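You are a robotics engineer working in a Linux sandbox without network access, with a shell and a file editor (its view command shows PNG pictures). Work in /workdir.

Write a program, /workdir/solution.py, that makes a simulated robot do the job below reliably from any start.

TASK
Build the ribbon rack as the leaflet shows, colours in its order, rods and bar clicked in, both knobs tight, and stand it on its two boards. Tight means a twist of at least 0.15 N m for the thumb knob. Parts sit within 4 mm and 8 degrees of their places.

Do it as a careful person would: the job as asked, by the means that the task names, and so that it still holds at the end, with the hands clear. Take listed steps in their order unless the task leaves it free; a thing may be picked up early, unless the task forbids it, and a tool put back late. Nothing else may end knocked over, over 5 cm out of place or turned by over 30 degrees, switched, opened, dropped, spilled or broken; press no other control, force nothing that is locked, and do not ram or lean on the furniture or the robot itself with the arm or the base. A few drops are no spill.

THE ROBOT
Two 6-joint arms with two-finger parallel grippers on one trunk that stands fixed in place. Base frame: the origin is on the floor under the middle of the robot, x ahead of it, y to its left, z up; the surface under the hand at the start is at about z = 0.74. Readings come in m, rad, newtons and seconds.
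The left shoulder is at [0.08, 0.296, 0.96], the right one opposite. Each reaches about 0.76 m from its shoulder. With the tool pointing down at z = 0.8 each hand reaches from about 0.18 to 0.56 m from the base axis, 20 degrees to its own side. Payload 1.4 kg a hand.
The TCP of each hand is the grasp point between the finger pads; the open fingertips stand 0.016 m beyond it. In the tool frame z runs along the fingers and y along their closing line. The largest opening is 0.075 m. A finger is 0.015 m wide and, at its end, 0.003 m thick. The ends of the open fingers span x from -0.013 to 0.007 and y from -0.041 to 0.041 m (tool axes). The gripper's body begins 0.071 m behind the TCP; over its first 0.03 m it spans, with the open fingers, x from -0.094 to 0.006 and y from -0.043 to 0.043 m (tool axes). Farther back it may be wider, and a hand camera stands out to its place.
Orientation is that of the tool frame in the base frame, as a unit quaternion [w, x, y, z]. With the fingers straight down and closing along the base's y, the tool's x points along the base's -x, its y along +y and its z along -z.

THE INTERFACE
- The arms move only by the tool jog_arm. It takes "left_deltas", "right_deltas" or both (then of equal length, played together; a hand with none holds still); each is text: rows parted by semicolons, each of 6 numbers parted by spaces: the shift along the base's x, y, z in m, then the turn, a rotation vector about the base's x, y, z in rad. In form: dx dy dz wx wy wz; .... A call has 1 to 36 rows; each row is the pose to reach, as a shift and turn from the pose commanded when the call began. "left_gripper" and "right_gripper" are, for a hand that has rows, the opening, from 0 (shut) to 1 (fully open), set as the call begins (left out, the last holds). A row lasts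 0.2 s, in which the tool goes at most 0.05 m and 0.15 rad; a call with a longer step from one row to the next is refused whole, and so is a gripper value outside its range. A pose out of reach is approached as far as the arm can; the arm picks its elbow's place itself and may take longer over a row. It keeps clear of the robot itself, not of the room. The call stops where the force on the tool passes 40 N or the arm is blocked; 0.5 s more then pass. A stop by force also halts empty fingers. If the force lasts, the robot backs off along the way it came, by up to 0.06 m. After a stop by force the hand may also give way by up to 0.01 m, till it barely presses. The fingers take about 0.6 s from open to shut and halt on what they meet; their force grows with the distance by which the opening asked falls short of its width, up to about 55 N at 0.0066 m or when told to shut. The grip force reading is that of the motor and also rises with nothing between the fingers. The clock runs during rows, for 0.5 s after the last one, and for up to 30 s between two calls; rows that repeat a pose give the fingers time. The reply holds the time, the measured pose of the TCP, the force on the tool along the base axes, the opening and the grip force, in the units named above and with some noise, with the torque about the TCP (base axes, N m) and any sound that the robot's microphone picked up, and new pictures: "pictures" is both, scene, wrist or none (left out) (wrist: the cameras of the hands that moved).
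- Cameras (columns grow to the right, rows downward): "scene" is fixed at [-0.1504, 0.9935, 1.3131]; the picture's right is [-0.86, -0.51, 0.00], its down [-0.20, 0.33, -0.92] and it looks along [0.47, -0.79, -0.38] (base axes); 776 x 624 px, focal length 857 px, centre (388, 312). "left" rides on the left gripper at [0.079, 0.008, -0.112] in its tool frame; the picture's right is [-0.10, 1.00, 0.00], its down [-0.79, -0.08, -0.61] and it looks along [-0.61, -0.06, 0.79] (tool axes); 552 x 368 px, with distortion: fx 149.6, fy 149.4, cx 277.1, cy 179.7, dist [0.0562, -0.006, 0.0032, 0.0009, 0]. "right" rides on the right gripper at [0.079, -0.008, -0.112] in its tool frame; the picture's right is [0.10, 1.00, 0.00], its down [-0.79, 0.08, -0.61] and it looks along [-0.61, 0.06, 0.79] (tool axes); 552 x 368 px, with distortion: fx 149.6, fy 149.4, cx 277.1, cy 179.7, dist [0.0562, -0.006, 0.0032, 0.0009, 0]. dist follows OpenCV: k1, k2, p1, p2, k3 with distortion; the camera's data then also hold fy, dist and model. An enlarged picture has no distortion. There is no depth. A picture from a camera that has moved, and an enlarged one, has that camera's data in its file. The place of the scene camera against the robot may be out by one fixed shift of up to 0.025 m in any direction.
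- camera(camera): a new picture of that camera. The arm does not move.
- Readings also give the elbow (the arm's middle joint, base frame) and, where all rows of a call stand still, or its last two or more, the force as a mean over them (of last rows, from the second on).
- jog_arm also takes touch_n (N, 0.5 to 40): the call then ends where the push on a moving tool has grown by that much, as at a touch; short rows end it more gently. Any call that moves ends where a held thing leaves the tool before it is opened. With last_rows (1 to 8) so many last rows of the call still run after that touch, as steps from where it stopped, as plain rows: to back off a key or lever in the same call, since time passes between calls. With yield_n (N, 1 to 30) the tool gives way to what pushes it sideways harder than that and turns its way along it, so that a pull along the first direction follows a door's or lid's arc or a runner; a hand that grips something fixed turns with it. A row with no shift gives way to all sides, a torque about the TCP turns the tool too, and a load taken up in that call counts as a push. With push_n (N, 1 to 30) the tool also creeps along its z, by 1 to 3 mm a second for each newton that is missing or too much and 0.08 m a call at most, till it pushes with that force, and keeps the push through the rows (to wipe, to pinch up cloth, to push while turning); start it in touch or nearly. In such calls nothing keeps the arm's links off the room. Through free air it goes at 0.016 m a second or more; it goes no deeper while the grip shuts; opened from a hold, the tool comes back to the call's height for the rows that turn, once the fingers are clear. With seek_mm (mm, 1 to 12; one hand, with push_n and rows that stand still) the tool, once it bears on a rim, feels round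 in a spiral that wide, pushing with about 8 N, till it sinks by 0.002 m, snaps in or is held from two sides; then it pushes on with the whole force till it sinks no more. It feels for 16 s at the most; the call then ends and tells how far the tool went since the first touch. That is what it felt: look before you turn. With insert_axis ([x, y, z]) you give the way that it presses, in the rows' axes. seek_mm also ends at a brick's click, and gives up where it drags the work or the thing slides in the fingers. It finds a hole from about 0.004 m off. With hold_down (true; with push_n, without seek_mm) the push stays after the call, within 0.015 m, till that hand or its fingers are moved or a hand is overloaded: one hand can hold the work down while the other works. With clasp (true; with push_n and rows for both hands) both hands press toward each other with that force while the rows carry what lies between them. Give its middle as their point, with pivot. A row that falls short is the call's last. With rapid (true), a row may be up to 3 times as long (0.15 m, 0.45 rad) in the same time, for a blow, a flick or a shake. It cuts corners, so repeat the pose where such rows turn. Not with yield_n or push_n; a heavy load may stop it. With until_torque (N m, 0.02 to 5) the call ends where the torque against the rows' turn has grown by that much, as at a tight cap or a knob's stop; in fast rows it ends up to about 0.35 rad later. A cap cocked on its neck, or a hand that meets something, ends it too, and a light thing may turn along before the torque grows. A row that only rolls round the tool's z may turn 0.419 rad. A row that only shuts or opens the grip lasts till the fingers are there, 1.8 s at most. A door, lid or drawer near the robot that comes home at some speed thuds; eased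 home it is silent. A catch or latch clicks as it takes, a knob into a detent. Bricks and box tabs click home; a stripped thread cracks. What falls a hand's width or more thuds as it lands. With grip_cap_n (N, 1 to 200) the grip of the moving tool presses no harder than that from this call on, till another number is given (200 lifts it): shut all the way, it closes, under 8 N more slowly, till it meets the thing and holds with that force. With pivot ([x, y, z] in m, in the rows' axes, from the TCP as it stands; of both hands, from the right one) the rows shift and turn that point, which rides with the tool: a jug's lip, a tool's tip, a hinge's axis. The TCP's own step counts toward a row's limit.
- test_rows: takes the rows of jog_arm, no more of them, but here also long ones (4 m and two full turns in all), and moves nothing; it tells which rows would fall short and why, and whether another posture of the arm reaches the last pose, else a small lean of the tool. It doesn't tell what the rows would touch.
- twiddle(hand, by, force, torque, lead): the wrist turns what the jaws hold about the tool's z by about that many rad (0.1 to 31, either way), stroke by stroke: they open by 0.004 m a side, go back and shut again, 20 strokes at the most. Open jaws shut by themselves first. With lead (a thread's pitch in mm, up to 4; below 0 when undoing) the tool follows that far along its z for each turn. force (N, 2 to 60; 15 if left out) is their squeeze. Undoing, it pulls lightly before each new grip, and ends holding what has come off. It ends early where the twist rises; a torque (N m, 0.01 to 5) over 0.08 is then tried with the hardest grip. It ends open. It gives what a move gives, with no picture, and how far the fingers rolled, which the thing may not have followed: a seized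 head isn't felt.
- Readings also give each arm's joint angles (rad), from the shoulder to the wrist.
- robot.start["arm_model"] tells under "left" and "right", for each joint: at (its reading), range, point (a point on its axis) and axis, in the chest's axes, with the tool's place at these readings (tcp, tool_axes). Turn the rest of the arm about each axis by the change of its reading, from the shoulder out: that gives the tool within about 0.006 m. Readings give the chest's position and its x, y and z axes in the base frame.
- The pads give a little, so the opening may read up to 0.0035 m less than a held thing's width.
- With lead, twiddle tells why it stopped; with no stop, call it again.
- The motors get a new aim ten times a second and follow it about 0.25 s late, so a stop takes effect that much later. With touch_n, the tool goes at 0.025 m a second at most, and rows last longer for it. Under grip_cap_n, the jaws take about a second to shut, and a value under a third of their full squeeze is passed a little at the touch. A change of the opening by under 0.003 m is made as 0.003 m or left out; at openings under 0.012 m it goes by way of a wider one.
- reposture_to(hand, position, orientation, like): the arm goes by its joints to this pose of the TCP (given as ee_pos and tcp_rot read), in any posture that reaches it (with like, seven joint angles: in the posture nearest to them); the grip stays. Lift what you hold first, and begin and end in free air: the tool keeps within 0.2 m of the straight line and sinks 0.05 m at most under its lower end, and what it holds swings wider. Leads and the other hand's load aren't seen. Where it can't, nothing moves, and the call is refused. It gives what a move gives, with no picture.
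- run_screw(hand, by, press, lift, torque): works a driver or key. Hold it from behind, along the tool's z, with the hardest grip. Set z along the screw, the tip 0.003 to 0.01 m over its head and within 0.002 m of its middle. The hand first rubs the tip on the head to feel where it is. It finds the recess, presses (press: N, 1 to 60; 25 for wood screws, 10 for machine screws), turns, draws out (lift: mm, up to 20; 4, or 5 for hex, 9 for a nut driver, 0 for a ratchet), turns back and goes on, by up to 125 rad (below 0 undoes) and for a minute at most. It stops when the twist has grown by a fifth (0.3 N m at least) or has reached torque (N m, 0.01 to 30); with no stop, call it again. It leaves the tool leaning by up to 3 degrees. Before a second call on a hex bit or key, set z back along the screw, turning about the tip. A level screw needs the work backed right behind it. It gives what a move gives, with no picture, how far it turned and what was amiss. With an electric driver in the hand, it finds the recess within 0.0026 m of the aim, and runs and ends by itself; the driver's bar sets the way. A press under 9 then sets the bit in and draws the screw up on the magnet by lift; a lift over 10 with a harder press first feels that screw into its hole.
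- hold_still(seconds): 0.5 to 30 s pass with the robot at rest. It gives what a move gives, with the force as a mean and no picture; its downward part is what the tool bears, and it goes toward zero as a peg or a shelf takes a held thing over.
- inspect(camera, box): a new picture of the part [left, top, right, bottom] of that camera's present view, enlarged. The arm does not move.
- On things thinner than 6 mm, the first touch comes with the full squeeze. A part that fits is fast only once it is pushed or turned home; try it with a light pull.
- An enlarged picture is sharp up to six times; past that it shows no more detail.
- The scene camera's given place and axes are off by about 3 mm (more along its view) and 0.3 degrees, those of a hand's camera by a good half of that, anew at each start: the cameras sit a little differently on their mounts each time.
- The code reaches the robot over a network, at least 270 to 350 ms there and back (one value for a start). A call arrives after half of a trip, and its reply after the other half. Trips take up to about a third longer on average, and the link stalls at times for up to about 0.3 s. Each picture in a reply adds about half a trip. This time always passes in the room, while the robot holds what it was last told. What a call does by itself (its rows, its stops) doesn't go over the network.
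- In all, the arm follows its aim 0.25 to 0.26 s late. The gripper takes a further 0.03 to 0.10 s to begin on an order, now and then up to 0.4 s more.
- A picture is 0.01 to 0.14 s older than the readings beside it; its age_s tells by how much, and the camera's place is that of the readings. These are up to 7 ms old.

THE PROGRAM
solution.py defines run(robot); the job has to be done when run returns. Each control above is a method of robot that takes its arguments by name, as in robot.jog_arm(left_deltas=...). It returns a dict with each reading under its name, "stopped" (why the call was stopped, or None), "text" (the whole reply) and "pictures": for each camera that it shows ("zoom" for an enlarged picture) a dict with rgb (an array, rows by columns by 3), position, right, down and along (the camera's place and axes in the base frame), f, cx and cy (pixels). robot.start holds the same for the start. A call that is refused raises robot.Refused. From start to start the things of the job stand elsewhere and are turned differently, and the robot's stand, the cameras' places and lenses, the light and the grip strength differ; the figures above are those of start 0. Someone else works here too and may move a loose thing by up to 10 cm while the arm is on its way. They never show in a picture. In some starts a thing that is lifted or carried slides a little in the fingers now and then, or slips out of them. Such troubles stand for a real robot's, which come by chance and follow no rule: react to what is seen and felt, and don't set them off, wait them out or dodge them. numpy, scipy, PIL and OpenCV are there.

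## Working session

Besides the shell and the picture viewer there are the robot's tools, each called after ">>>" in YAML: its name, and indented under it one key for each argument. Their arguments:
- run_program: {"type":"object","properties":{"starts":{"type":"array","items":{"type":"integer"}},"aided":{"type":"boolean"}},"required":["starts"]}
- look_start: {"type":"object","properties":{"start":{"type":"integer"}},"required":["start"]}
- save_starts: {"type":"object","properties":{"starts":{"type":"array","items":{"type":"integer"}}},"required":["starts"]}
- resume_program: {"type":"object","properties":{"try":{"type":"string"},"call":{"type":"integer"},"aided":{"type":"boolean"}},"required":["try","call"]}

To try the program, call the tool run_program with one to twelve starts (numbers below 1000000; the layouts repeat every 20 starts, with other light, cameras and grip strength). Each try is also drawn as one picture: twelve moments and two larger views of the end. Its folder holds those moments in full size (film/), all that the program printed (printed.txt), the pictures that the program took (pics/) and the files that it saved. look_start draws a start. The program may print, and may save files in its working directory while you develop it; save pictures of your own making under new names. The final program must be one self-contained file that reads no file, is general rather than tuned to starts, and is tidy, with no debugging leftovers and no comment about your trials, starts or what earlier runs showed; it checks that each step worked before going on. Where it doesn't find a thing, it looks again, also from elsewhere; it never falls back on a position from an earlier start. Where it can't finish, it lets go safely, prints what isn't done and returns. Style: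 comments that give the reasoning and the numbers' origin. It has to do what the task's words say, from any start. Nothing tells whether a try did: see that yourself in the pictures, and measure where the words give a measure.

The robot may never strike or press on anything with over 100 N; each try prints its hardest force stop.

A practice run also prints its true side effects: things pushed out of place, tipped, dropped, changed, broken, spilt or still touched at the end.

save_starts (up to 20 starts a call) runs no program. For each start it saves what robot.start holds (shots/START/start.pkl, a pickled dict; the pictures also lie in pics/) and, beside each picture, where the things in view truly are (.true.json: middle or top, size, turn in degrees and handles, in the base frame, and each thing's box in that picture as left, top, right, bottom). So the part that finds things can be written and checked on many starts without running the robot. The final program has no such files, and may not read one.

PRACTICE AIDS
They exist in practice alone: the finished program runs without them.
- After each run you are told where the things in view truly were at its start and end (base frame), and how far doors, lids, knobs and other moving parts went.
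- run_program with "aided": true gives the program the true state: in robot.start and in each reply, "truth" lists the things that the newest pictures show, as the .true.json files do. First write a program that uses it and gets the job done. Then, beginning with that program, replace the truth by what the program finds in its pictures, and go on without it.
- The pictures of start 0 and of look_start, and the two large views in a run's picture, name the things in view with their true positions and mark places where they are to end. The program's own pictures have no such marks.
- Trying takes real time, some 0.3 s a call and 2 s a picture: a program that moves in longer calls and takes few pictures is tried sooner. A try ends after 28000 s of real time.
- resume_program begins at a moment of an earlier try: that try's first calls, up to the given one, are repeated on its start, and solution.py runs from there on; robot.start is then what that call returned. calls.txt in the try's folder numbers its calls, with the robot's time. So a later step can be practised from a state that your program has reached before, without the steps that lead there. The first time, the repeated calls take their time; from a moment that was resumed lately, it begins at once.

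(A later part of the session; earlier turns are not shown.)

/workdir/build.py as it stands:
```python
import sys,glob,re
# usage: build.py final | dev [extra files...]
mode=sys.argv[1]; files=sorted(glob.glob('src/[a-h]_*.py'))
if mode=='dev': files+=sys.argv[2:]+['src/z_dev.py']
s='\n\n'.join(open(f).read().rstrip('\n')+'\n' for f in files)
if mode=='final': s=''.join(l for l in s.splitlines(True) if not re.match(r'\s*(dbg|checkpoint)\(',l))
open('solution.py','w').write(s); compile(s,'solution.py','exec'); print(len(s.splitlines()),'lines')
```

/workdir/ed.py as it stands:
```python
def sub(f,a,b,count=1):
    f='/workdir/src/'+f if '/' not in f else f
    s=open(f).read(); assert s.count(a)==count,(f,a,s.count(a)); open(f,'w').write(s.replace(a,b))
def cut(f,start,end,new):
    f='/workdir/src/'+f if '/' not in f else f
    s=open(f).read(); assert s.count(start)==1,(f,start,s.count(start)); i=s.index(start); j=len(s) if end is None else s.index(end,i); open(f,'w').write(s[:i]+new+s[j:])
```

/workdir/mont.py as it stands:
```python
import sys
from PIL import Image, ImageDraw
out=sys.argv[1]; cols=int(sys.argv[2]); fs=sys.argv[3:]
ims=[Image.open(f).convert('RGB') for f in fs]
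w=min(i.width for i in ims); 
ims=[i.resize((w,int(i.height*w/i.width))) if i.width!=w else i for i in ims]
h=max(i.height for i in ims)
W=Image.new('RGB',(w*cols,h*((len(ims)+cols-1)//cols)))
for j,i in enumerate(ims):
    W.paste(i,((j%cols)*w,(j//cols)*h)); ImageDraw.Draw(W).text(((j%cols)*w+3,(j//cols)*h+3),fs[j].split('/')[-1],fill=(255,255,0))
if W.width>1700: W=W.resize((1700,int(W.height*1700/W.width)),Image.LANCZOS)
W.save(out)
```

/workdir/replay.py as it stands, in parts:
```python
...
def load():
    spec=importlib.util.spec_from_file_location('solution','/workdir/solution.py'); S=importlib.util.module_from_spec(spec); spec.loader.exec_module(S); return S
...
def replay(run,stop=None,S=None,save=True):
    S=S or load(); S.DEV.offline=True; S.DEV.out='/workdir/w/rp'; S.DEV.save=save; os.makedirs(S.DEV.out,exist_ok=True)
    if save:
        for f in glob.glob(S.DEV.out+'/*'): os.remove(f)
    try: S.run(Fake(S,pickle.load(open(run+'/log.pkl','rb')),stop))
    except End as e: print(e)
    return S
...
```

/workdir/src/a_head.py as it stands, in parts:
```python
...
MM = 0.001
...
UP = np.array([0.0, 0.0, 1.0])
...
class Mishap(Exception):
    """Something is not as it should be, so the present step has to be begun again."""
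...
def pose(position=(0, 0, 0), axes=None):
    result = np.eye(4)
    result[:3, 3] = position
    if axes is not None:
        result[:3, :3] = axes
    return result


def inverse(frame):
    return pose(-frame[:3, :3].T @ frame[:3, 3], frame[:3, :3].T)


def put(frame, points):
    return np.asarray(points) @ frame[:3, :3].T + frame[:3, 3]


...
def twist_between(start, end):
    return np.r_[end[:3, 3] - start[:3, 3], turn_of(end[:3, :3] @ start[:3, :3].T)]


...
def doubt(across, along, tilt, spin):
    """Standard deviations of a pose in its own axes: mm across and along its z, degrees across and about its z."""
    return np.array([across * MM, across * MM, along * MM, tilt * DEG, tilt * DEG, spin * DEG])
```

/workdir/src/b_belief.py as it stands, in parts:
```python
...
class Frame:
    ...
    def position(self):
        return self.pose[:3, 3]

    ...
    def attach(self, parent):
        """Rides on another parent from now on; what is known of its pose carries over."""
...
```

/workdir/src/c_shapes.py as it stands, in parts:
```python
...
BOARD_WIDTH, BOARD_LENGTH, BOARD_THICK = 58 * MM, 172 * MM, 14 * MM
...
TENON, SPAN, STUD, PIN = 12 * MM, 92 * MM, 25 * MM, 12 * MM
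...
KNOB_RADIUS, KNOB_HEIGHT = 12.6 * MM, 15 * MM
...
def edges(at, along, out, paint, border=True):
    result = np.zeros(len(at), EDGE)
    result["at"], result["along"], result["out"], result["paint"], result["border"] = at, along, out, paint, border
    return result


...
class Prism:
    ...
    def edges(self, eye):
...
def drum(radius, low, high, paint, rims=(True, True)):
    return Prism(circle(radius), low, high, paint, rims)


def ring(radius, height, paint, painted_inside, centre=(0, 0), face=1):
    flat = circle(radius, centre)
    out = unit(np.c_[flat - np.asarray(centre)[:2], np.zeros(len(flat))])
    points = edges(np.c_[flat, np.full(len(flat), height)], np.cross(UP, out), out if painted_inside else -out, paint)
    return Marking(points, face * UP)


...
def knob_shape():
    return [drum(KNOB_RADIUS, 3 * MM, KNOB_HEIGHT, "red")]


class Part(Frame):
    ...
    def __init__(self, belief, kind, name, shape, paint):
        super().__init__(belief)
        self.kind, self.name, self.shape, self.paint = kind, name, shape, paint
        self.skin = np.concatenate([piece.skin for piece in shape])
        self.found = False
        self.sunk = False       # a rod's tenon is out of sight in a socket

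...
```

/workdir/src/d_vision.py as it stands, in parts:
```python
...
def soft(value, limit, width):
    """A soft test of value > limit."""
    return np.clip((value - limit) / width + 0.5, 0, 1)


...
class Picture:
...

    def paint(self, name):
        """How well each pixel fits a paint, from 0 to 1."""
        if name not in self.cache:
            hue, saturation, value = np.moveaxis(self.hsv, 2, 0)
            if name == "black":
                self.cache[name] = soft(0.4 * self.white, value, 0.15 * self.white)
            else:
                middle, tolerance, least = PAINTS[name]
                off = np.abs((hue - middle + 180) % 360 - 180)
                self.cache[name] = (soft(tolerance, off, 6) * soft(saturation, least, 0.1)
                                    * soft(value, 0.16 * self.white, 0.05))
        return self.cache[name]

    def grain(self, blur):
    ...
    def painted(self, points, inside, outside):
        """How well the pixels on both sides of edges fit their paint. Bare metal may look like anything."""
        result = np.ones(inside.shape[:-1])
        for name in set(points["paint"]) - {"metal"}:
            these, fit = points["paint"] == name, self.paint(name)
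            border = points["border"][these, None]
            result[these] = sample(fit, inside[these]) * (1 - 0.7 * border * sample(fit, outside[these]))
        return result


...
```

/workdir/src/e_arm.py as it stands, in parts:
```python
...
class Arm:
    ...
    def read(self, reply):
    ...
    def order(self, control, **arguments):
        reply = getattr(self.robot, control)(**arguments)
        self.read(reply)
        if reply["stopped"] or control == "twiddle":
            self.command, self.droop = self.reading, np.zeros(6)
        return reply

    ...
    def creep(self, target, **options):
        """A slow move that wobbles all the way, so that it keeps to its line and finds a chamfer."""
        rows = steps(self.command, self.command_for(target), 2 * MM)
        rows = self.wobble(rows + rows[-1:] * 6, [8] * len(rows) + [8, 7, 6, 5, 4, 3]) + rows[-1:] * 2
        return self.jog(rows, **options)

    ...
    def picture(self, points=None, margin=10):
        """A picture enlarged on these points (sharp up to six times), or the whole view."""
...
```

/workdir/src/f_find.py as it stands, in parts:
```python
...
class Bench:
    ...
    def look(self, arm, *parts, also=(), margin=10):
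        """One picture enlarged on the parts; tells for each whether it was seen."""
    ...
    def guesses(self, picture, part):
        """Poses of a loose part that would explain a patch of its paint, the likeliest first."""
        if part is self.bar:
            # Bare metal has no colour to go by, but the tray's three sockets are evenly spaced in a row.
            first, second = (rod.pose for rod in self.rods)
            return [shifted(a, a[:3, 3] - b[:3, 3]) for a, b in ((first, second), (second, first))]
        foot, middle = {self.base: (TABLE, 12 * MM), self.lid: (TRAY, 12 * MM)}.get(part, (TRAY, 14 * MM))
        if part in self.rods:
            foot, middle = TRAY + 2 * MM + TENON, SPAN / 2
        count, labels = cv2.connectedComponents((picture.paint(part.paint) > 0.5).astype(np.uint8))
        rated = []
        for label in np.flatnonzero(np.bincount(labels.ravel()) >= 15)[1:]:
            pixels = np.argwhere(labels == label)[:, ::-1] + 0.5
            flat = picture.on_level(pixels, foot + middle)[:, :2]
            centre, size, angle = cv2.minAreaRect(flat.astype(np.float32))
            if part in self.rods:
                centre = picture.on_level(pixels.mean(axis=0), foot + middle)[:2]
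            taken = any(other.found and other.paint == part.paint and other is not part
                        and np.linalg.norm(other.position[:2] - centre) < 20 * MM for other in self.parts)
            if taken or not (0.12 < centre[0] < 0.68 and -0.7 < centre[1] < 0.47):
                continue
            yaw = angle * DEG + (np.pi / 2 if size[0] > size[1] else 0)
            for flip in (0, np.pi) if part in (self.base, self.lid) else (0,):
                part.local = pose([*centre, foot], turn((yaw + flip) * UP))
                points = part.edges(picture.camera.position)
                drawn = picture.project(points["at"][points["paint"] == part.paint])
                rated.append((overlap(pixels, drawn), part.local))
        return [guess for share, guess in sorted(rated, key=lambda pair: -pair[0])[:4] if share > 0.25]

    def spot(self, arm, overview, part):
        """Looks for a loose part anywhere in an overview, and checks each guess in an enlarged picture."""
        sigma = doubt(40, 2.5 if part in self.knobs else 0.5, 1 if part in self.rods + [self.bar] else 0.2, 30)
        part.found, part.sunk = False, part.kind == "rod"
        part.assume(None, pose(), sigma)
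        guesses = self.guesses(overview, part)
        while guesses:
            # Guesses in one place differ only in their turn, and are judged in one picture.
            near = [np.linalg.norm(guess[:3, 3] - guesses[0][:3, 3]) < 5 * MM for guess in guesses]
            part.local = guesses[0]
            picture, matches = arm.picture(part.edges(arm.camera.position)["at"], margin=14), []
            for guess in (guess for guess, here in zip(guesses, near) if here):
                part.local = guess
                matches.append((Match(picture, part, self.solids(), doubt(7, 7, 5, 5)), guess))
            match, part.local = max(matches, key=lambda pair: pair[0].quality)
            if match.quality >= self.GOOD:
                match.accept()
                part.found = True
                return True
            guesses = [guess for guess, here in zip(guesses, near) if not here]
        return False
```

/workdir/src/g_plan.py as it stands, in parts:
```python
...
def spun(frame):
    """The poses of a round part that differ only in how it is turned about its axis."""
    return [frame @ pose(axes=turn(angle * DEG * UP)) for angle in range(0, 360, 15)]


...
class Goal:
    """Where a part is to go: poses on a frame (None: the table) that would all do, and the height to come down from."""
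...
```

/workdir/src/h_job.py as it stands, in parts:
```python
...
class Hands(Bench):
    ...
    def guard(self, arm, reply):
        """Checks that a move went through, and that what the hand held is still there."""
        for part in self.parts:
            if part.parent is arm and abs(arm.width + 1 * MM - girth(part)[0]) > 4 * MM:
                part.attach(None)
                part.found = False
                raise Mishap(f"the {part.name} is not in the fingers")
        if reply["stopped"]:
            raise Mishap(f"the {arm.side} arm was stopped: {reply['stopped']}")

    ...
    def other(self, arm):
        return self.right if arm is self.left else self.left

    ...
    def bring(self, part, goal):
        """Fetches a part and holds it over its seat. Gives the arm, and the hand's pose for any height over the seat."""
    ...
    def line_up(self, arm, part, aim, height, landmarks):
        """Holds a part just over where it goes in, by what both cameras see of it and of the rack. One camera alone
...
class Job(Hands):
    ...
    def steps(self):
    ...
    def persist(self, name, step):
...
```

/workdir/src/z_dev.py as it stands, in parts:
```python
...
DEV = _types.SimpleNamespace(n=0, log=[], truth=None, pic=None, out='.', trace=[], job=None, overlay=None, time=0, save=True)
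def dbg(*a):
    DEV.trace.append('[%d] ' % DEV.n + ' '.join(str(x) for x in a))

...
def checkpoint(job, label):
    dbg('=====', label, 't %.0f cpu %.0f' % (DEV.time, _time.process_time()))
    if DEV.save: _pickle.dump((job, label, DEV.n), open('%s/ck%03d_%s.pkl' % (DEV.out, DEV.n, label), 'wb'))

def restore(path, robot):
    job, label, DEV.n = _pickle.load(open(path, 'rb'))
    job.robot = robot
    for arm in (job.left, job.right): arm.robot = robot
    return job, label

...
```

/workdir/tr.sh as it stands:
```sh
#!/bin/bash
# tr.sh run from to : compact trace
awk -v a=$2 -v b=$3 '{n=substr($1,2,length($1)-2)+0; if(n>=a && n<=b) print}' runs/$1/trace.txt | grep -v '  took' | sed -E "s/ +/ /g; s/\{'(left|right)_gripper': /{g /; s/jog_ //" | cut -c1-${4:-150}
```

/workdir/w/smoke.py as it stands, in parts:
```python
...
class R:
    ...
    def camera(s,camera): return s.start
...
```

View /workdir/w/m.png

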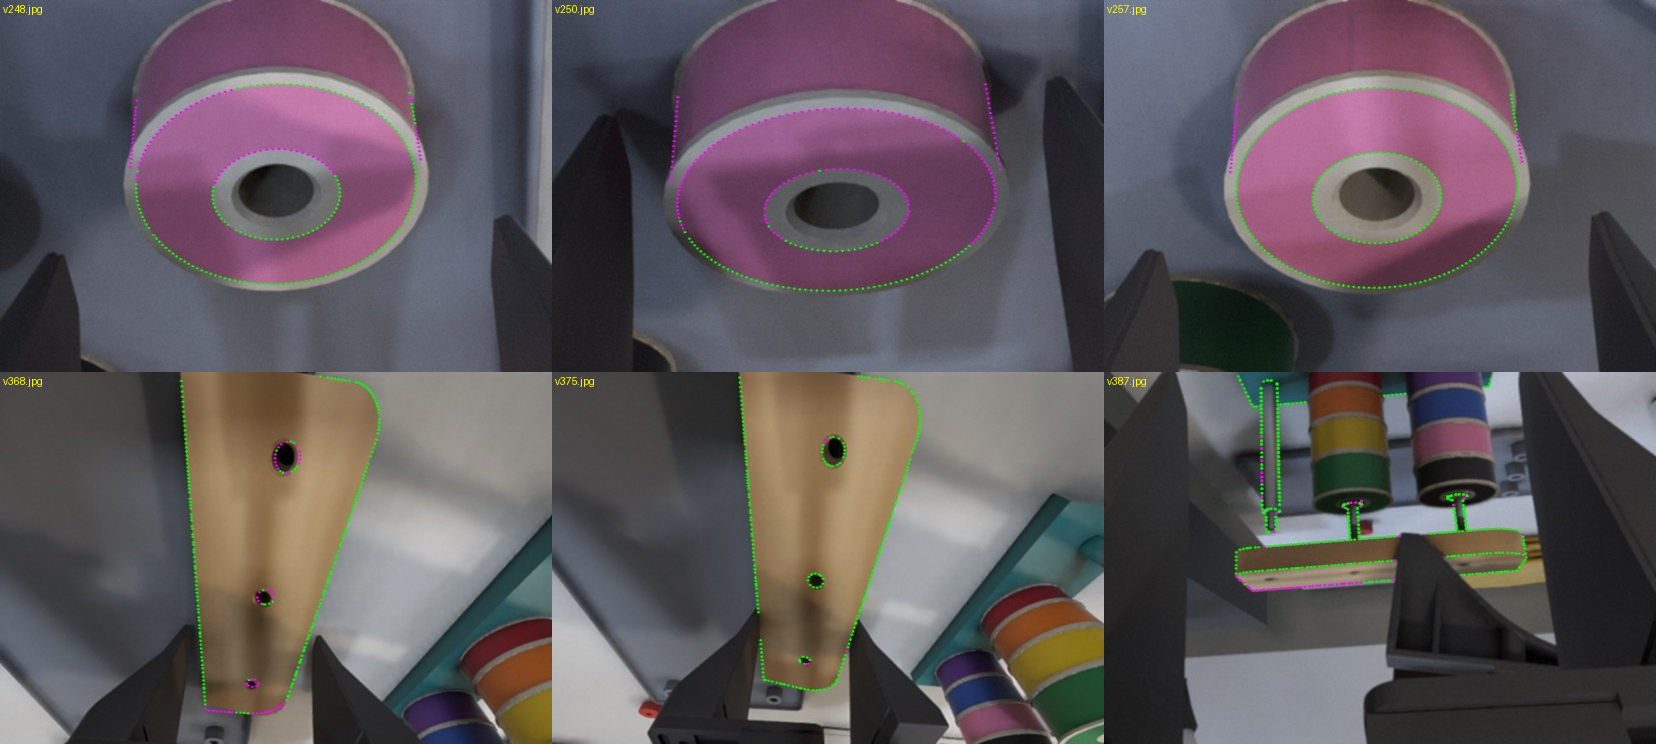

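```bash
cd /workdir && cat > w/e2.py <<'EOF'
import sys; sys.path.insert(0,'/workdir')
from ed import *
sub('d_vision.py','''    def paint(self, name):
        """How well each pixel fits a paint, from 0 to 1."""
        if name not in self.cache:''','''    def paint(self, name, slack=0):
        """How well each pixel fits a paint, from 0 to 1, with so many more degrees of hue allowed."""
        if (name, slack) not in self.cache:''')
sub('d_vision.py','''                self.cache[name] = soft(0.4 * self.white, value, 0.15 * self.white)
''','''                fit = soft(0.4 * self.white, value, 0.15 * self.white)
''')
sub('d_vision.py','''                self.cache[name] = (soft(tolerance, off, 6) * soft(saturation, least, 0.1)
                                    * soft(value, 0.16 * self.white, 0.05))
        return self.cache[name]
''','''                fit = soft(tolerance + slack, off, 6) * soft(saturation, least, 0.1) * soft(value, 0.16 * self.white, 0.05)
            self.cache[name, slack] = fit
        return self.cache[name, slack]
''')
sub('d_vision.py','''        """How well the pixels on both sides of edges fit their paint. Bare metal may look like anything."""''',
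'''        """How well the pixels on both sides of edges fit their paint. Bare metal may look like anything, and in a
        hand's shadow the bluish room light shifts a pale hue by up to 25 degrees."""''')
sub('d_vision.py','''self.paint(name)
            border''','''self.paint(name, slack=18 if name == "pink" else 8)
            border''')
sub('f_find.py','''            taken = any(other.found and other.paint == part.paint and other is not part
''','''            taken = any(other.found and other.kind == part.kind and other is not part
''')
EOF
python w/e2.py; cat w/mock.py | head -60; python - <<'EOF'
import sys,pickle; sys.path.insert(0,'/workdir')
import replay, numpy as np
S=replay.load()
job,label,n=pickle.load(open('/workdir/runs/016_start14/ck399_end.pkl','rb'))
a=job.right
print('J6 axis point in tool', S.put(S.inverse(a.tool), a.points[5])*1e3, 'axis', a.tool[:3,:3].T@a.axes[5])
print('errors deg', np.degrees(a.errors[:6]), a.errors[6:9]*1e3)
print(np.degrees(job.left.errors[:6]))
print(a.limits)
for k in job.knobs: print(k.position)
EOF
```

```text
# offline kinematic stand-in: true poses from the saved layouts, perfect looks
import sys,pickle,numpy as np
sys.path.insert(0,'/workdir'); sys.path.insert(0,'/workdir/w')
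import replay, lay
S=replay.load(); globals().update({k:v for k,v in vars(S).items() if not k.startswith('__')})
class R:
    class Refused(Exception): pass
    def __init__(s,n): s.start=pickle.load(open(f'/workdir/shots/{n}/start.pkl','rb'))
def fill(b,n):
    L=lay.layout(n)
    def P(t,z): return pose([*t['centre'][:2],z],turn(t['yaw']*DEG*UP))
    b.base.local=P(L['rack end board'][0],TABLE); b.lid.local=P(L['closing board'][0],TRAY); b.bar.local=P(L['guide bar'][0],.758)
    for r,t in zip(b.rods,sorted(L['reel rod'],key=lambda t:-t['centre'][1])): r.local=P(t,.758)
    for r,t in zip(b.knobs,L['thumb knob']): r.local=P(t,t['foot_top_z'][0])
    Rr=sorted(L['ribbon roll'],key=lambda t:t['centre'][0])
    for i,pair in enumerate((('blue','yellow'),('red','purple'),('green','pink'),('black','orange'))):
        for c,t in zip(pair,sorted(Rr[2*i:2*i+2],key=lambda t:t['centre'][1])):
            b.rolls[c].local=P(t,TRAY)
            if abs(t['size'][2]-ROLL_HEIGHTS[c])>1e-4: print('layout',n,'colour order differs',c)
    for p in b.parts: p.found=True
    return L
def stand_in(n,verbose=False):
    S.DEV.save=False; S.DEV.trace.clear()
    b=Job(R(n)); fill(b,n)
    def jog(arm,commands,opening=None,**o):
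        arm.command=arm.reading=commands[-1]; arm.angles=arm.solve(arm.reading)[0]
        worst=min(arm.leeway(c) for c in commands)
        if worst<0 and not o.get('free'): S.dbg('LEEWAY %.2f'%worst)
        if opening is not None: arm.width=opening if opening>0 else girth(b.last)[0]-MM
        for f,s in zip(arm.fingers,(1,-1)): f.local=pose([0,s*arm.width/2,0])
        arm.correct(0); return {'stopped':None,'text':'snap'}
    Arm.jog=jog; Arm.press=lambda arm,*a,**k:{'stopped':None,'text':'snap'}
    def look(arm,*p,**k): b.last=p[0]; return [True]*len(p)
    b.look=look
    for arm in b.arms: arm.move(pose([0.30, 0.22 * arm.sign, 0.99], tool_axes(0, 12 * DEG)))
    b.survey=b.place_trays
    return b
J6 axis point in tool [ -44.01   -0.04 -131.07] axis [-0. -0.  1.]
errors deg [ 0.54  0.25  0.03 -0.37 -0.97  1.3 ] [-0.24 -3.78 -3.28]
[-0.82  0.17  0.38  3.19 -0.74  1.82]
[[-2.58  3.02]
 [-1.54  2.06]
 [ 0.03  3.05]
 [-1.54  1.54]
 [ 0.03  3.11]
 [-2.06  2.06]]
[ 0.29 -0.42  0.74]
[ 0.51 -0.34  0.74]
```

```bash
cd /workdir && cat > w/x_knob1.py <<'EOF'
def tru(names=('knob', 'closing', 'end board')):
    for t in DEV.truth or []:
        if any(n in t['name'] for n in names): dbg('   TRUE', {k: (np.round(v, 4).tolist() if not isinstance(v, (str, dict)) else v) for k, v in t.items() if k not in ('box', 'size', 'handles')})
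def run(robot):
    job, label = restore('/workdir/runs/016_start14/ck399_end.pkl', robot)
    self = job
    knob, rod = job.knobs[0], job.posts['far']
    seat = pose((SPAN + BOARD_THICK) * UP)
    tip = STUD - BOARD_THICK
    arm, aim = self.bring(knob, Goal(rod, spun(seat), tip + 15 * MM, upright=True))
    self.line_up(arm, knob, aim, tip + 4 * MM, [self.base, self.lid, rod])
    job.hand_at = aim(0)
    checkpoint(job, 'over')
    arm.creep(aim(tip - 5 * MM))
    dbg('miss', twist_between(aim(tip), arm.pose)[:3] * 1e3)
    self.look(self.other(arm), knob, also=[self.lid], margin=20); tru()
    checkpoint(job, 'on')
    for k in range(3):
        r = arm.order('twiddle', hand=arm.side, by=6.3, lead=1.0, force=12, torque=0.05)
        dbg(r['text'][-600:].replace('\n', ' | '))
        dbg('miss', twist_between(aim(tip), arm.pose) * 1e3)
        self.other(arm).picture(knob.edges(self.other(arm).camera.position)['at'], 25); tru()
EOF
python build.py dev w/x_knob1.py; python - <<'EOF'
import json,glob
f=sorted(glob.glob('/workdir/shots/14/**/*right*.true.json',recursive=True)); print(f)
d=json.load(open(f[0])); 
for t in (d if isinstance(d,list) else d.get('things',d)):
    if 'knob' in str(t): print(t)
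EOF
```

```text
1657 lines
['/workdir/shots/14/pics/000_right.true.json']
{'name': 'thumb knob', 'centre': [0.289, -0.419, 0.747], 'size': [0.026, 0.025, 0.015], 'yaw': -146.0, 'tilt': 0, 'foot_top_z': [0.74, 0.755], 'box': [276, 106, 289, 121]}
{'name': 'thumb knob', 'centre': [0.514, -0.342, 0.747], 'size': [0.026, 0.025, 0.015], 'yaw': -72.0, 'tilt': 0, 'foot_top_z': [0.74, 0.755], 'box': [296, 190, 305, 199]}
```

>>> resume_program:
  try: "016_start14"
  call: 399
  aided: true

```text
start 14: the program ran to its end; ended at 909 s after 4 calls; force stops 0; side effects: none; picture: runs/017_start14/film.png
truly, at the start (base frame, m): rack end board middle [0.343, 0.007, 0.747], turned -67.0 degrees; closing board middle [0.307, -0.209, 0.751], turned -88.0 degrees; ribbon roll middle [0.311, 0.169, 0.753], turned -90.0 degrees; ribbon roll middle [0.475, 0.252, 0.755], turned -90.0 degrees; ribbon roll middle [0.229, 0.253, 0.756], turned -90.0 degrees; ribbon roll middle [0.393, 0.168, 0.757], turned -90.0 degrees; ribbon roll middle [0.311, 0.253, 0.757], turned -90.0 degrees; ribbon roll middle [0.229, 0.169, 0.756], turned -90.0 degrees; ribbon roll middle [0.393, 0.252, 0.755], turned -90.0 degrees; ribbon roll middle [0.475, 0.168, 0.753], turned -90.0 degrees; reel rod middle [0.454, -0.242, 0.81], turned -88.0 degrees; thumb knob middle [0.289, -0.419, 0.747], turned -146.0 degrees; reel rod middle [0.455, -0.297, 0.81], turned -88.0 degrees; thumb knob middle [0.514, -0.342, 0.747], turned -72.0 degrees; guide bar middle [0.452, -0.187, 0.804], turned -88.0 degrees; reel tray middle [0.352, 0.211, 0.745], turned -90.0 degrees
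truly, at the end (base frame, m): rack end board middle [0.322, -0.013, 0.747], turned -91.0 degrees; closing board middle [0.327, -0.102, 0.747], turned -99.0 degrees; ribbon roll middle [0.306, -0.01, 0.763], turned -86.0 degrees; ribbon roll middle [0.305, -0.01, 0.783], turned -129.0 degrees; ribbon roll middle [0.306, -0.01, 0.806], turned 124.0 degrees; ribbon roll middle [0.306, -0.01, 0.831], turned -116.0 degrees; ribbon roll middle [0.372, -0.01, 0.767], turned -88.0 degrees; ribbon roll middle [0.372, -0.01, 0.792], turned -13.0 degrees; ribbon roll middle [0.371, -0.01, 0.815], turned -84.0 degrees; ribbon roll middle [0.371, -0.01, 0.835], turned -127.0 degrees; reel rod middle [0.372, -0.011, 0.807], turned 3.0 degrees; thumb knob middle [0.289, -0.419, 0.747], turned -146.0 degrees; reel rod middle [0.306, -0.01, 0.807], turned -14.0 degrees; thumb knob middle [0.514, -0.342, 0.747], turned -72.0 degrees; guide bar middle [0.254, -0.009, 0.8], turned 33.0 degrees; rod tray middle [0.342, -0.245, 0.749], turned -89.0 degrees
Traceback (most recent call last):
  File "solution.py", line 1650, in run
    _run(_Robot(robot))
    ~~~~^^^^^^^^^^^^^^^
  File "solution.py", line 1543, in run
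    arm, aim = self.bring(knob, Goal(rod, spun(seat), tip + 15 * MM, upright=True))
               ~~~~~~~~~~^^^^^^^^^^^^^^^^^^^^^^^^^^^^^^^^^^^^^^^^^^^^^^^^^^^^^^^^^^
  File "solution.py", line 1367, in bring
    arm, seat = self.fetch(part, goal)
                ~~~~~~~~~~^^^^^^^^^^^^
  File "solution.py", line 1331, in fetch
    self.pick(choice[0], part, choice[1])
    ~~~~~~~~~^^^^^^^^^^^^^^^^^^^^^^^^^^^^
  File "solution.py", line 1307, in pick
    self.keep_track(arm, part)
    ~~~~~~~~~~~~~~~^^^^^^^^^^^
  File "solution.py", line 1272, in keep_track
    raise Mishap(f"the {part.name} is not where it was")
sol.Mishap: the knob is not where it was

calls 403 pics 4 cpu 1
```

```bash
cd /workdir; ./tr.sh 017_start14 399 403 170; python mont.py w/m.png 3 runs/017_start14/v40*.jpg runs/015_start14/v02[0-3].jpg
```

```text
[399] choose knob 4.75 right [ 290. -418. 760.] yaw 65 pitch -0
[400] ~ r 33r [ -53.9 -407.8 -124.4] 66.2° {g 0.549} -> [ 280.5 -380.4 837. ] F [-0. -1. 0.] w 41.4 t907 
[401] match knob q 0.41 n 110 s 1.7 mm [-0.9 -2. 0.6] deg [-0.1 0. -0. ] f 906
[402] match knob q 0.47 n 112 s 1.7 mm [-1.1 -2.5 2.2] deg [ 0.1 0.2 -0. ] f 906
[403] match knob q 0.60 n 101 s 1.3 mm [-1.1 -2.5 2.3] deg [-0.2 0.2 -0. ] f 745
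[403] Traceback (most recent call last):
```

View /workdir/w/m.png

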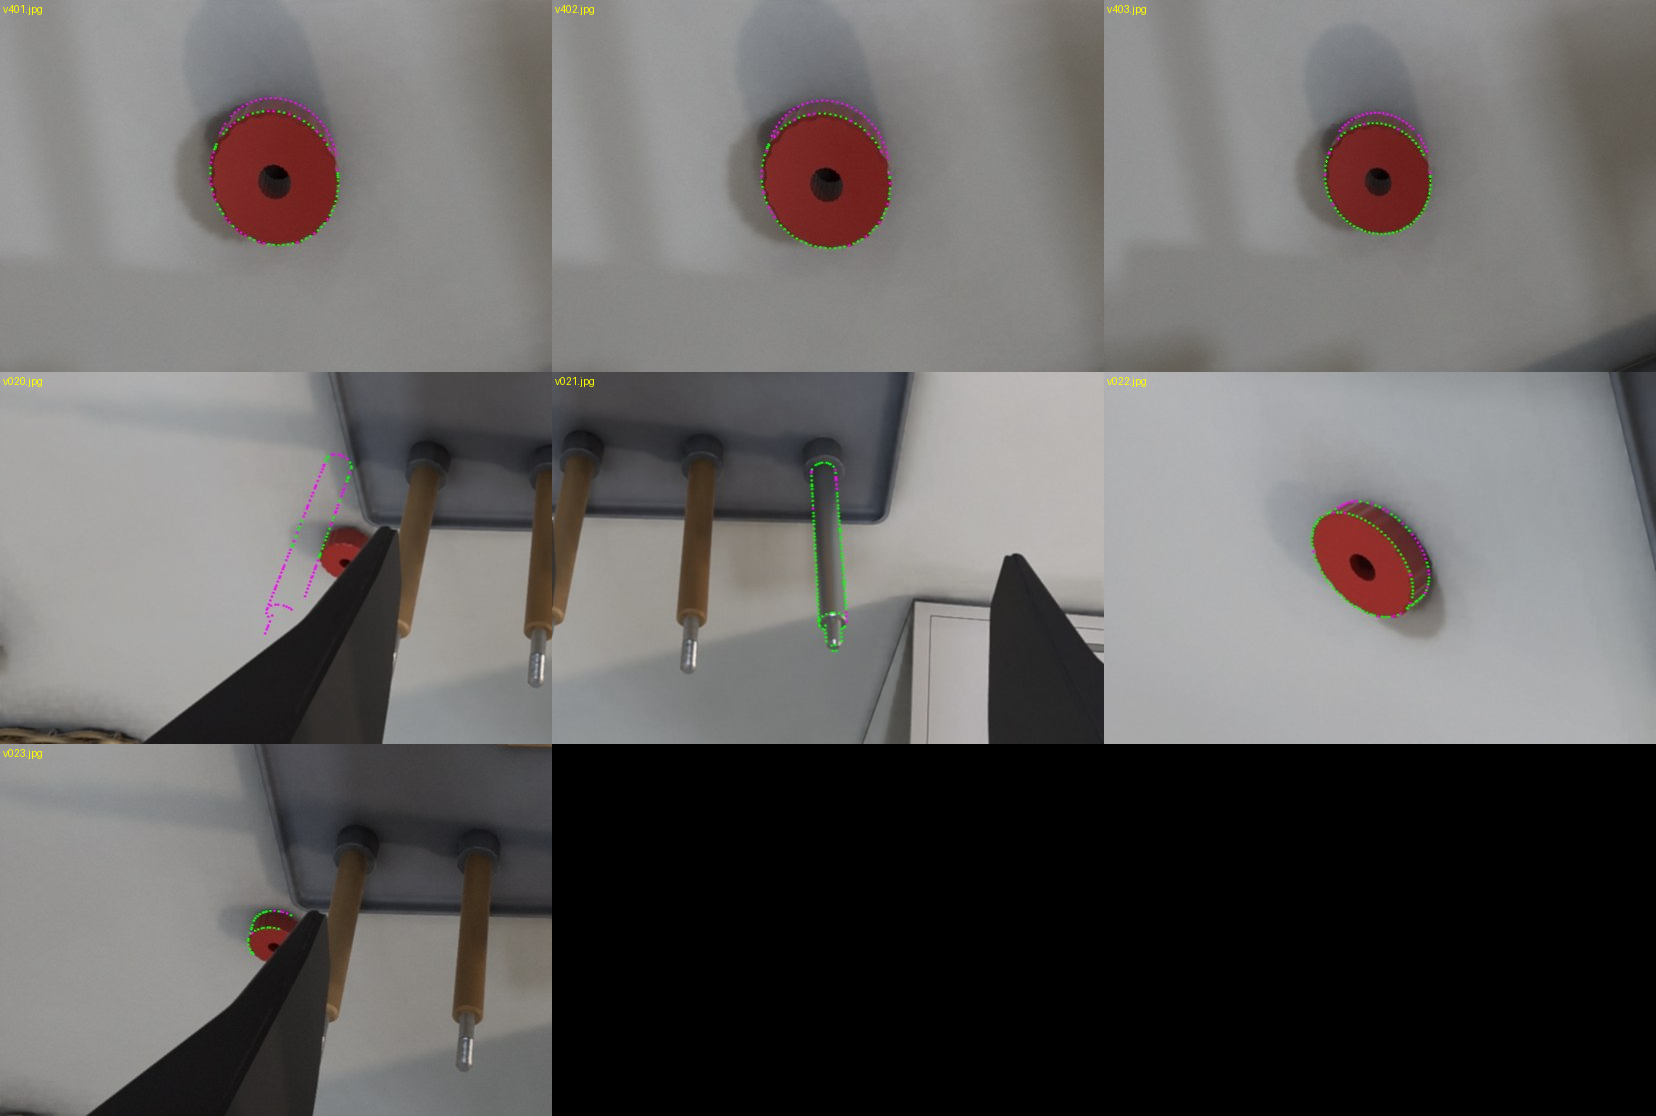

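```bash
cd /workdir && cat > w/e2.py <<'EOF'
import sys; sys.path.insert(0,'/workdir')
from ed import *
sub('c_shapes.py','''    return [drum(KNOB_RADIUS, 3 * MM, KNOB_HEIGHT, "red")]
''','''    # The knurled side glints, so only the top face's edges are used.
    return [drum(KNOB_RADIUS, 3 * MM, KNOB_HEIGHT, "red", (False, True)), ring(3 * MM, KNOB_HEIGHT, "red", False)]
''')
sub('f_find.py','''    def spot(self, arm, overview, part):
        """Looks for a loose part anywhere in an overview, and checks each guess in an enlarged picture."""
        sigma = doubt(40, 2.5 if part in self.knobs else 0.5, 1 if part in self.rods + [self.bar] else 0.2, 30)
''','''    def spot(self, arm, overview, part):
        """Looks for a loose part anywhere in an overview, and checks each guess in an enlarged picture."""
        sigma = doubt(40, 2.5 if part in self.knobs else 0.5, 1 if part in self.rods + [self.bar] else 0.2, 30)
        if part.fallen:
            sigma = doubt(40, 6, 6, 30)
''')
sub('c_shapes.py','''        self.sunk = False       # a rod's''','''        self.fallen = False     # it may lie aslant on something
        self.sunk = False       # a rod's''')
sub('h_job.py','''                part.attach(None)
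                part.found = False
                raise Mishap(f"the {part.name} is not in the fingers")''','''                part.attach(None)
                part.found, part.fallen = False, True
                raise Mishap(f"the {part.name} is not in the fingers")''')
sub('h_job.py','''        part.attach(None)
        part.found = False
        raise Mishap(f"the {part.name} does not sit''','''        part.attach(None)
        part.found, part.fallen = False, True
        raise Mishap(f"the {part.name} does not sit''')
sub('f_find.py','''        match, part.local = max(matches''','''        match, part.local = max(matches''')
sub('f_find.py','''doubt(7, 7, 5, 5)), guess))''','''doubt(7, 7, 7, 5)), guess))''')
EOF
python w/e2.py
python - <<'EOF'
s=open('/workdir/w/x_knob1.py').read()
s=s.replace("""def run(robot):
    job, label = restore('/workdir/runs/016_start14/ck399_end.pkl', robot)
""","""def run(robot):
    job = Job(robot)
    for name, step in job.steps():
        checkpoint(job, name.replace(" ", "_"))
        job.persist(name, step)
    checkpoint(job, "end")
""").replace("job.knobs[0]","min(job.knobs, key=lambda k: k.position[0])")
open('/workdir/w/x_knob1.py','w').write(s)
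EOF
python build.py dev w/x_knob1.py
```

```text
1665 lines
```

>>> run_program:
  starts: [0,6,4]
  aided: true

```text
start 0: the program ran to its end; ended at 1051 s after 437 calls; force stops 0; side effects: rack knob0 is still touched; picture: runs/018_start0/film.png
truly, at the start (base frame, m): rack end board middle [0.434, 0.014, 0.747], turned 135.0 degrees; closing board middle [0.386, -0.151, 0.751], turned -89.0 degrees; ribbon roll middle [0.354, 0.196, 0.753], turned -91.0 degrees; ribbon roll middle [0.519, 0.277, 0.755], turned -91.0 degrees; ribbon roll middle [0.273, 0.282, 0.756], turned -91.0 degrees; ribbon roll middle [0.436, 0.195, 0.757], turned -91.0 degrees; ribbon roll middle [0.355, 0.28, 0.757], turned -91.0 degrees; ribbon roll middle [0.272, 0.198, 0.756], turned -91.0 degrees; ribbon roll middle [0.437, 0.279, 0.755], turned -91.0 degrees; ribbon roll middle [0.518, 0.193, 0.753], turned -91.0 degrees; reel rod middle [0.533, -0.186, 0.81], turned -89.0 degrees; thumb knob middle [0.399, -0.26, 0.751], turned 70.0 degrees; reel rod middle [0.534, -0.241, 0.81], turned -89.0 degrees; thumb knob middle [0.471, -0.236, 0.751], turned 37.0 degrees; guide bar middle [0.532, -0.131, 0.804], turned -89.0 degrees; reel tray middle [0.396, 0.237, 0.745], turned -91.0 degrees
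truly, at the end (base frame, m): rack end board middle [0.331, -0.001, 0.747], turned -92.0 degrees; closing board middle [0.331, -0.001, 0.853], turned -92.0 degrees; ribbon roll middle [0.315, 0.002, 0.763], turned -119.0 degrees; ribbon roll middle [0.315, 0.002, 0.783], turned -99.0 degrees; ribbon roll middle [0.315, 0.002, 0.806], turned 68.0 degrees; ribbon roll middle [0.315, 0.002, 0.831], turned -100.0 degrees; ribbon roll middle [0.381, 0.0, 0.767], turned -114.0 degrees; ribbon roll middle [0.38, 0.0, 0.792], turned -9.0 degrees; ribbon roll middle [0.381, 0.0, 0.815], turned -130.0 degrees; ribbon roll middle [0.381, 0.0, 0.835], turned -117.0 degrees; reel rod middle [0.315, 0.002, 0.807], turned -5.0 degrees; thumb knob middle [0.397, -0.26, 0.775], turned 72.0 degrees; reel rod middle [0.381, 0.0, 0.807], turned 0.0 degrees; thumb knob middle [0.471, -0.237, 0.751], turned 37.0 degrees; guide bar middle [0.263, 0.004, 0.8], turned 38.0 degrees; rod tray middle [0.42, -0.187, 0.749], turned -89.0 degrees
While clicking the rod into the middle hole: the rod did not find its hole.
Traceback (most recent call last):
  File "solution.py", line 1658, in run
    _run(_Robot(robot))
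    ~~~~^^^^^^^^^^^^^^^
  File "solution.py", line 1551, in run
    arm, aim = self.bring(knob, Goal(rod, spun(seat), tip + 15 * MM, upright=True))
               ~~~~~~~~~~^^^^^^^^^^^^^^^^^^^^^^^^^^^^^^^^^^^^^^^^^^^^^^^^^^^^^^^^^^
  File "solution.py", line 1371, in bring
    arm, seat = self.fetch(part, goal)
                ~~~~~~~~~~^^^^^^^^^^^^
  File "solution.py", line 1335, in fetch
    self.pick(choice[0], part, choice[1])
    ~~~~~~~~~^^^^^^^^^^^^^^^^^^^^^^^^^^^^
  File "solution.py", line 1322, in pick
    self.check_hold(arm, part)
    ~~~~~~~~~~~~~~~^^^^^^^^^^^
  File "solution.py", line 1326, in check_hold
    raise Mishap(f"the {part.name} lies oddly in the fingers")
sol.Mishap: the knob lies oddly in the fingers

calls 437 pics 199 cpu 50

start 6: the program ran to its end; ended at 987 s after 428 calls; force stops 0; side effects: rack knob1 is still touched; picture: runs/018_start6/film.png
truly, at the start (base frame, m): rack end board middle [0.327, -0.006, 0.747], turned -139.0 degrees; closing board middle [0.288, -0.175, 0.751], turned -90.0 degrees; ribbon roll middle [0.303, 0.181, 0.753], turned -85.0 degrees; ribbon roll middle [0.458, 0.28, 0.755], turned -85.0 degrees; ribbon roll middle [0.213, 0.257, 0.756], turned -85.0 degrees; ribbon roll middle [0.384, 0.189, 0.757], turned -85.0 degrees; ribbon roll middle [0.295, 0.265, 0.757], turned -85.0 degrees; ribbon roll middle [0.221, 0.173, 0.756], turned -85.0 degrees; ribbon roll middle [0.376, 0.272, 0.755], turned -85.0 degrees; ribbon roll middle [0.466, 0.196, 0.753], turned -85.0 degrees; reel rod middle [0.434, -0.212, 0.81], turned -90.0 degrees; thumb knob middle [0.361, -0.25, 0.751], turned 59.0 degrees; reel rod middle [0.434, -0.267, 0.81], turned -90.0 degrees; thumb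 knob middle [0.256, -0.36, 0.747], turned -178.0 degrees; guide bar middle [0.434, -0.157, 0.804], turned -90.0 degrees; reel tray middle [0.34, 0.227, 0.745], turned -85.0 degrees
truly, at the end (base frame, m): rack end board middle [0.324, -0.014, 0.747], turned -90.0 degrees; closing board middle [0.324, -0.013, 0.853], turned -90.0 degrees; ribbon roll middle [0.308, -0.01, 0.763], turned -70.0 degrees; ribbon roll middle [0.308, -0.011, 0.783], turned -124.0 degrees; ribbon roll middle [0.308, -0.011, 0.806], turned 130.0 degrees; ribbon roll middle [0.308, -0.011, 0.831], turned -93.0 degrees; ribbon roll middle [0.374, -0.011, 0.767], turned -43.0 degrees; ribbon roll middle [0.374, -0.011, 0.792], turned -15.0 degrees; ribbon roll middle [0.374, -0.011, 0.815], turned -85.0 degrees; ribbon roll middle [0.374, -0.011, 0.835], turned -109.0 degrees; reel rod middle [0.374, -0.011, 0.807], turned -4.0 degrees; thumb knob middle [0.361, -0.25, 0.751], turned 59.0 degrees; reel rod middle [0.308, -0.011, 0.807], turned -24.0 degrees; thumb knob middle [0.255, -0.36, 0.771], turned -178.0 degrees; guide bar middle [0.256, -0.01, 0.8], turned 41.0 degrees; rod tray middle [0.321, -0.212, 0.749], turned -90.0 degrees
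While putting on the red roll: the red roll did not go onto its rod.
While putting on the black roll: the black roll did not go onto its rod.
While putting on the black roll: the black roll did not go onto its rod.
While putting on the closing board: the closing board is not in the fingers.
Traceback (most recent call last):
  File "solution.py", line 1658, in run
    _run(_Robot(robot))
    ~~~~^^^^^^^^^^^^^^^
  File "solution.py", line 1551, in run
    arm, aim = self.bring(knob, Goal(rod, spun(seat), tip + 15 * MM, upright=True))
               ~~~~~~~~~~^^^^^^^^^^^^^^^^^^^^^^^^^^^^^^^^^^^^^^^^^^^^^^^^^^^^^^^^^^
  File "solution.py", line 1371, in bring
    arm, seat = self.fetch(part, goal)
                ~~~~~~~~~~^^^^^^^^^^^^
  File "solution.py", line 1335, in fetch
    self.pick(choice[0], part, choice[1])
    ~~~~~~~~~^^^^^^^^^^^^^^^^^^^^^^^^^^^^
  File "solution.py", line 1322, in pick
    self.check_hold(arm, part)
    ~~~~~~~~~~~~~~~^^^^^^^^^^^
  File "solution.py", line 1326, in check_hold
    raise Mishap(f"the {part.name} lies oddly in the fingers")
sol.Mishap: the knob lies oddly in the fingers

calls 428 pics 209 cpu 51

start 4: the program ran to its end; ended at 855 s after 372 calls; force stops 0; side effects: none; picture: runs/018_start4/film.png
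truly, at the start (base frame, m): rack end board middle [0.466, 0.024, 0.747], turned -104.0 degrees; closing board middle [0.364, -0.123, 0.751], turned -96.0 degrees; ribbon roll middle [0.346, 0.18, 0.753], turned -87.0 degrees; ribbon roll middle [0.505, 0.273, 0.755], turned -87.0 degrees; ribbon roll middle [0.26, 0.259, 0.756], turned -87.0 degrees; ribbon roll middle [0.428, 0.184, 0.757], turned -87.0 degrees; ribbon roll middle [0.342, 0.264, 0.757], turned -87.0 degrees; ribbon roll middle [0.264, 0.175, 0.756], turned -87.0 degrees; ribbon roll middle [0.423, 0.268, 0.755], turned -87.0 degrees; ribbon roll middle [0.51, 0.189, 0.753], turned -87.0 degrees; reel rod middle [0.506, -0.175, 0.81], turned -96.0 degrees; thumb knob middle [0.358, -0.264, 0.747], turned 175.0 degrees; reel rod middle [0.5, -0.229, 0.81], turned -96.0 degrees; thumb knob middle [0.551, -0.317, 0.747], turned -179.0 degrees; guide bar middle [0.511, -0.12, 0.804], turned -96.0 degrees; reel tray middle [0.385, 0.224, 0.745], turned -87.0 degrees
truly, at the end (base frame, m): rack end board middle [0.308, -0.016, 0.747], turned -90.0 degrees; closing board middle [0.307, -0.016, 0.853], turned -90.0 degrees; ribbon roll middle [0.292, -0.013, 0.763], turned -107.0 degrees; ribbon roll middle [0.292, -0.013, 0.783], turned -127.0 degrees; ribbon roll middle [0.292, -0.013, 0.806], turned -32.0 degrees; ribbon roll middle [0.292, -0.013, 0.831], turned -112.0 degrees; ribbon roll middle [0.358, -0.013, 0.767], turned -116.0 degrees; ribbon roll middle [0.358, -0.013, 0.792], turned -107.0 degrees; ribbon roll middle [0.358, -0.013, 0.815], turned -134.0 degrees; ribbon roll middle [0.358, -0.013, 0.835], turned -126.0 degrees; reel rod middle [0.292, -0.013, 0.807], turned -1.0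 degrees; thumb knob middle [0.358, -0.264, 0.747], turned 175.0 degrees; reel rod middle [0.358, -0.013, 0.807], turned -16.0 degrees; thumb knob middle [0.551, -0.317, 0.747], turned -179.0 degrees; guide bar middle [0.24, -0.013, 0.8], turned 29.0 degrees; rod tray middle [0.394, -0.164, 0.749], turned -96.0 degrees
Traceback (most recent call last):
  File "solution.py", line 1658, in run
    _run(_Robot(robot))
    ~~~~^^^^^^^^^^^^^^^
  File "solution.py", line 1551, in run
    arm, aim = self.bring(knob, Goal(rod, spun(seat), tip + 15 * MM, upright=True))
               ~~~~~~~~~~^^^^^^^^^^^^^^^^^^^^^^^^^^^^^^^^^^^^^^^^^^^^^^^^^^^^^^^^^^
  File "solution.py", line 1371, in bring
    arm, seat = self.fetch(part, goal)
                ~~~~~~~~~~^^^^^^^^^^^^
  File "solution.py", line 1335, in fetch
    self.pick(choice[0], part, choice[1])
    ~~~~~~~~~^^^^^^^^^^^^^^^^^^^^^^^^^^^^
  File "solution.py", line 1314, in pick
    self.keep_track(arm, part)
    ~~~~~~~~~~~~~~~^^^^^^^^^^^
  File "solution.py", line 1276, in keep_track
    raise Mishap(f"the {part.name} is not where it was")
sol.Mishap: the knob is not where it was

calls 372 pics 183 cpu 46
```

```bash
cd /workdir; ./tr.sh 018_start0 428 440 150 | grep -v File; ./tr.sh 018_start4 366 372 150| grep -v File; ./tr.sh 018_start6 420 428 150| grep -v File; python mont.py w/m.png 3 runs/018_start0/v43[0-7].jpg runs/018_start4/v37[0].jpg runs/018_start6/v42[7].jpg
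```

```text
[428] ~ r 31r [ 66.6 -258.3 -116.5] 77.4° {g 0.549} -> [ 397.4 -263.7 794.8] F [0. 1. 0.] w 41.3 t1033 
[429] match knob q 0.70 n 113 s 4.4 mm [ 1. -2.9 2. ] deg [-1.2 -0.6 -0. ] f 903
[430] ~ r 14r [ 0.5 -1.7 2.1] 1.4° -> [ 397.8 -265.3 797.1] F [0. 0. 0.] w 41.3 t1037 
[431] ~ r 15r [ -0.3 -0.3 -30.2] 0.1° {'touch_n': 6} -> [ 397.8 -265. 768. ] F [-0. 0. -0.] w 41.3 t1042 
[432] match knob q 0.63 n 117 s 2.5 mm [ 0. -0.1 -0.6] deg [-0.5 -0.4 -0. ] f 902
[433] ~ r 14r [-0.4 -0.2 -1.6] 0.3° {'touch_n': 6} -> [ 397.4 -265.5 766.8] F [ 1. 0. -1.] w 41.3 t1046 
[434] ~ r 1r [0. 0. 0.] 0.0° {g 0.0} -> [ 396.8 -266. 766.4] F [ 1. -1. 0.] w 24.0 t1048 
[435] ~ r 7r [-0.4 -0.3 24.8] 0.0° -> [ 395.3 -266.5 789.5] F [ 0. -0. -1.] w 24.0 t1050 
[436] match knob q 0.43 n 88 s 2.6 mm [-0.3 0.2 -0.5] deg [-0.3 4. -0.1] f 899
[437] match knob q 0.44 n 88 s 0.5 mm [-0.4 0.2 -0.5] deg [-0.3 4.5 -0.1] f 899
[437] Traceback (most recent call last):
[366] ~ r 27r [ 6. -238.2 -119. ] 15.4° {g 0.549} -> [ 353.2 -261.4 796.1] F [ 0. 0. -0.] w 41.2 t844 
[367] match knob q 0.71 n 110 s 2.6 mm [ 1.2 0.9 -1.2] deg [ 0.7 -0.3 0.1] f 903
[368] ~ r 14r [ 1.1 -1.1 -2.3] 0.7° -> [ 353.8 -262.6 793.3] F [-0. 0. -0.] w 41.2 t849 
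[369] ~ r 15r [ 0. -0.3 -30.5] 0.1° {'touch_n': 6} -> [ 353.7 -263. 763. ] F [ 1. -0. -0.] w 41.2 t853 
[370] match knob q 0.50 n 119 s 2.3 mm [ 1. -0.4 -1.4] deg [0.3 0.1 0. ] f 902
[371] match knob q 0.49 n 118 s 2.0 mm [ 1.2 -0.4 -1.6] deg [ 0.4 -0.2 0. ] f 902
[372] match knob q 0.60 n 113 s 1.9 mm [ 1.8 -0.5 -2.3] deg [ 0.1 -0.6 -0. ] f 777
[372] Traceback (most recent call last):
[420] ~ r 15r [ 0.2 0.2 -30.6] 0.2° {'touch_n': 6} -> [ 247.3 -362.9 763.1] F [0. 0. 0.] w 41.3 t976 
[421] match knob q 0.51 n 117 s 4.3 mm [ 1.3 -1.9 -3.5] deg [-0.4 0.2 0. ] f 902
[422] match knob q 0.55 n 115 s 3.4 mm [ 1.1 -1.7 -3.2] deg [-0.3 0.6 0. ] f 902
[423] match knob q 0.69 n 112 s 2.5 mm [ 1.4 -1.8 -3.5] deg [-0.6 0.1 0. ] f 770
[424] ~ r 14r [ 1.5 -1. -3.3] 0.8° {'touch_n': 6} -> [ 248.9 -364.1 759.4] F [ 0. 1. -0.] w 41.3 t982 
[425] ~ r 1r [0. 0. 0.] 0.0° {g 0.0} -> [ 248.8 -363.6 759.7] F [0. 1. 0.] w 24.0 t983 
[426] ~ r 7r [ 0.1 0.3 25.3] 0.2° -> [ 247.6 -362.7 783.7] F [ 0. -0. -0.] w 24.0 t985 
[427] match knob q 0.56 n 84 s 1.5 mm [-0.9 0.5 0.8] deg [-0.3 1.8 -0. ] f 902
[428] match knob q 0.57 n 84 s 0.4 mm [-1. 0.6 1. ] deg [-0.3 1.9 -0. ] f 902
[428] Traceback (most recent call last):
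```

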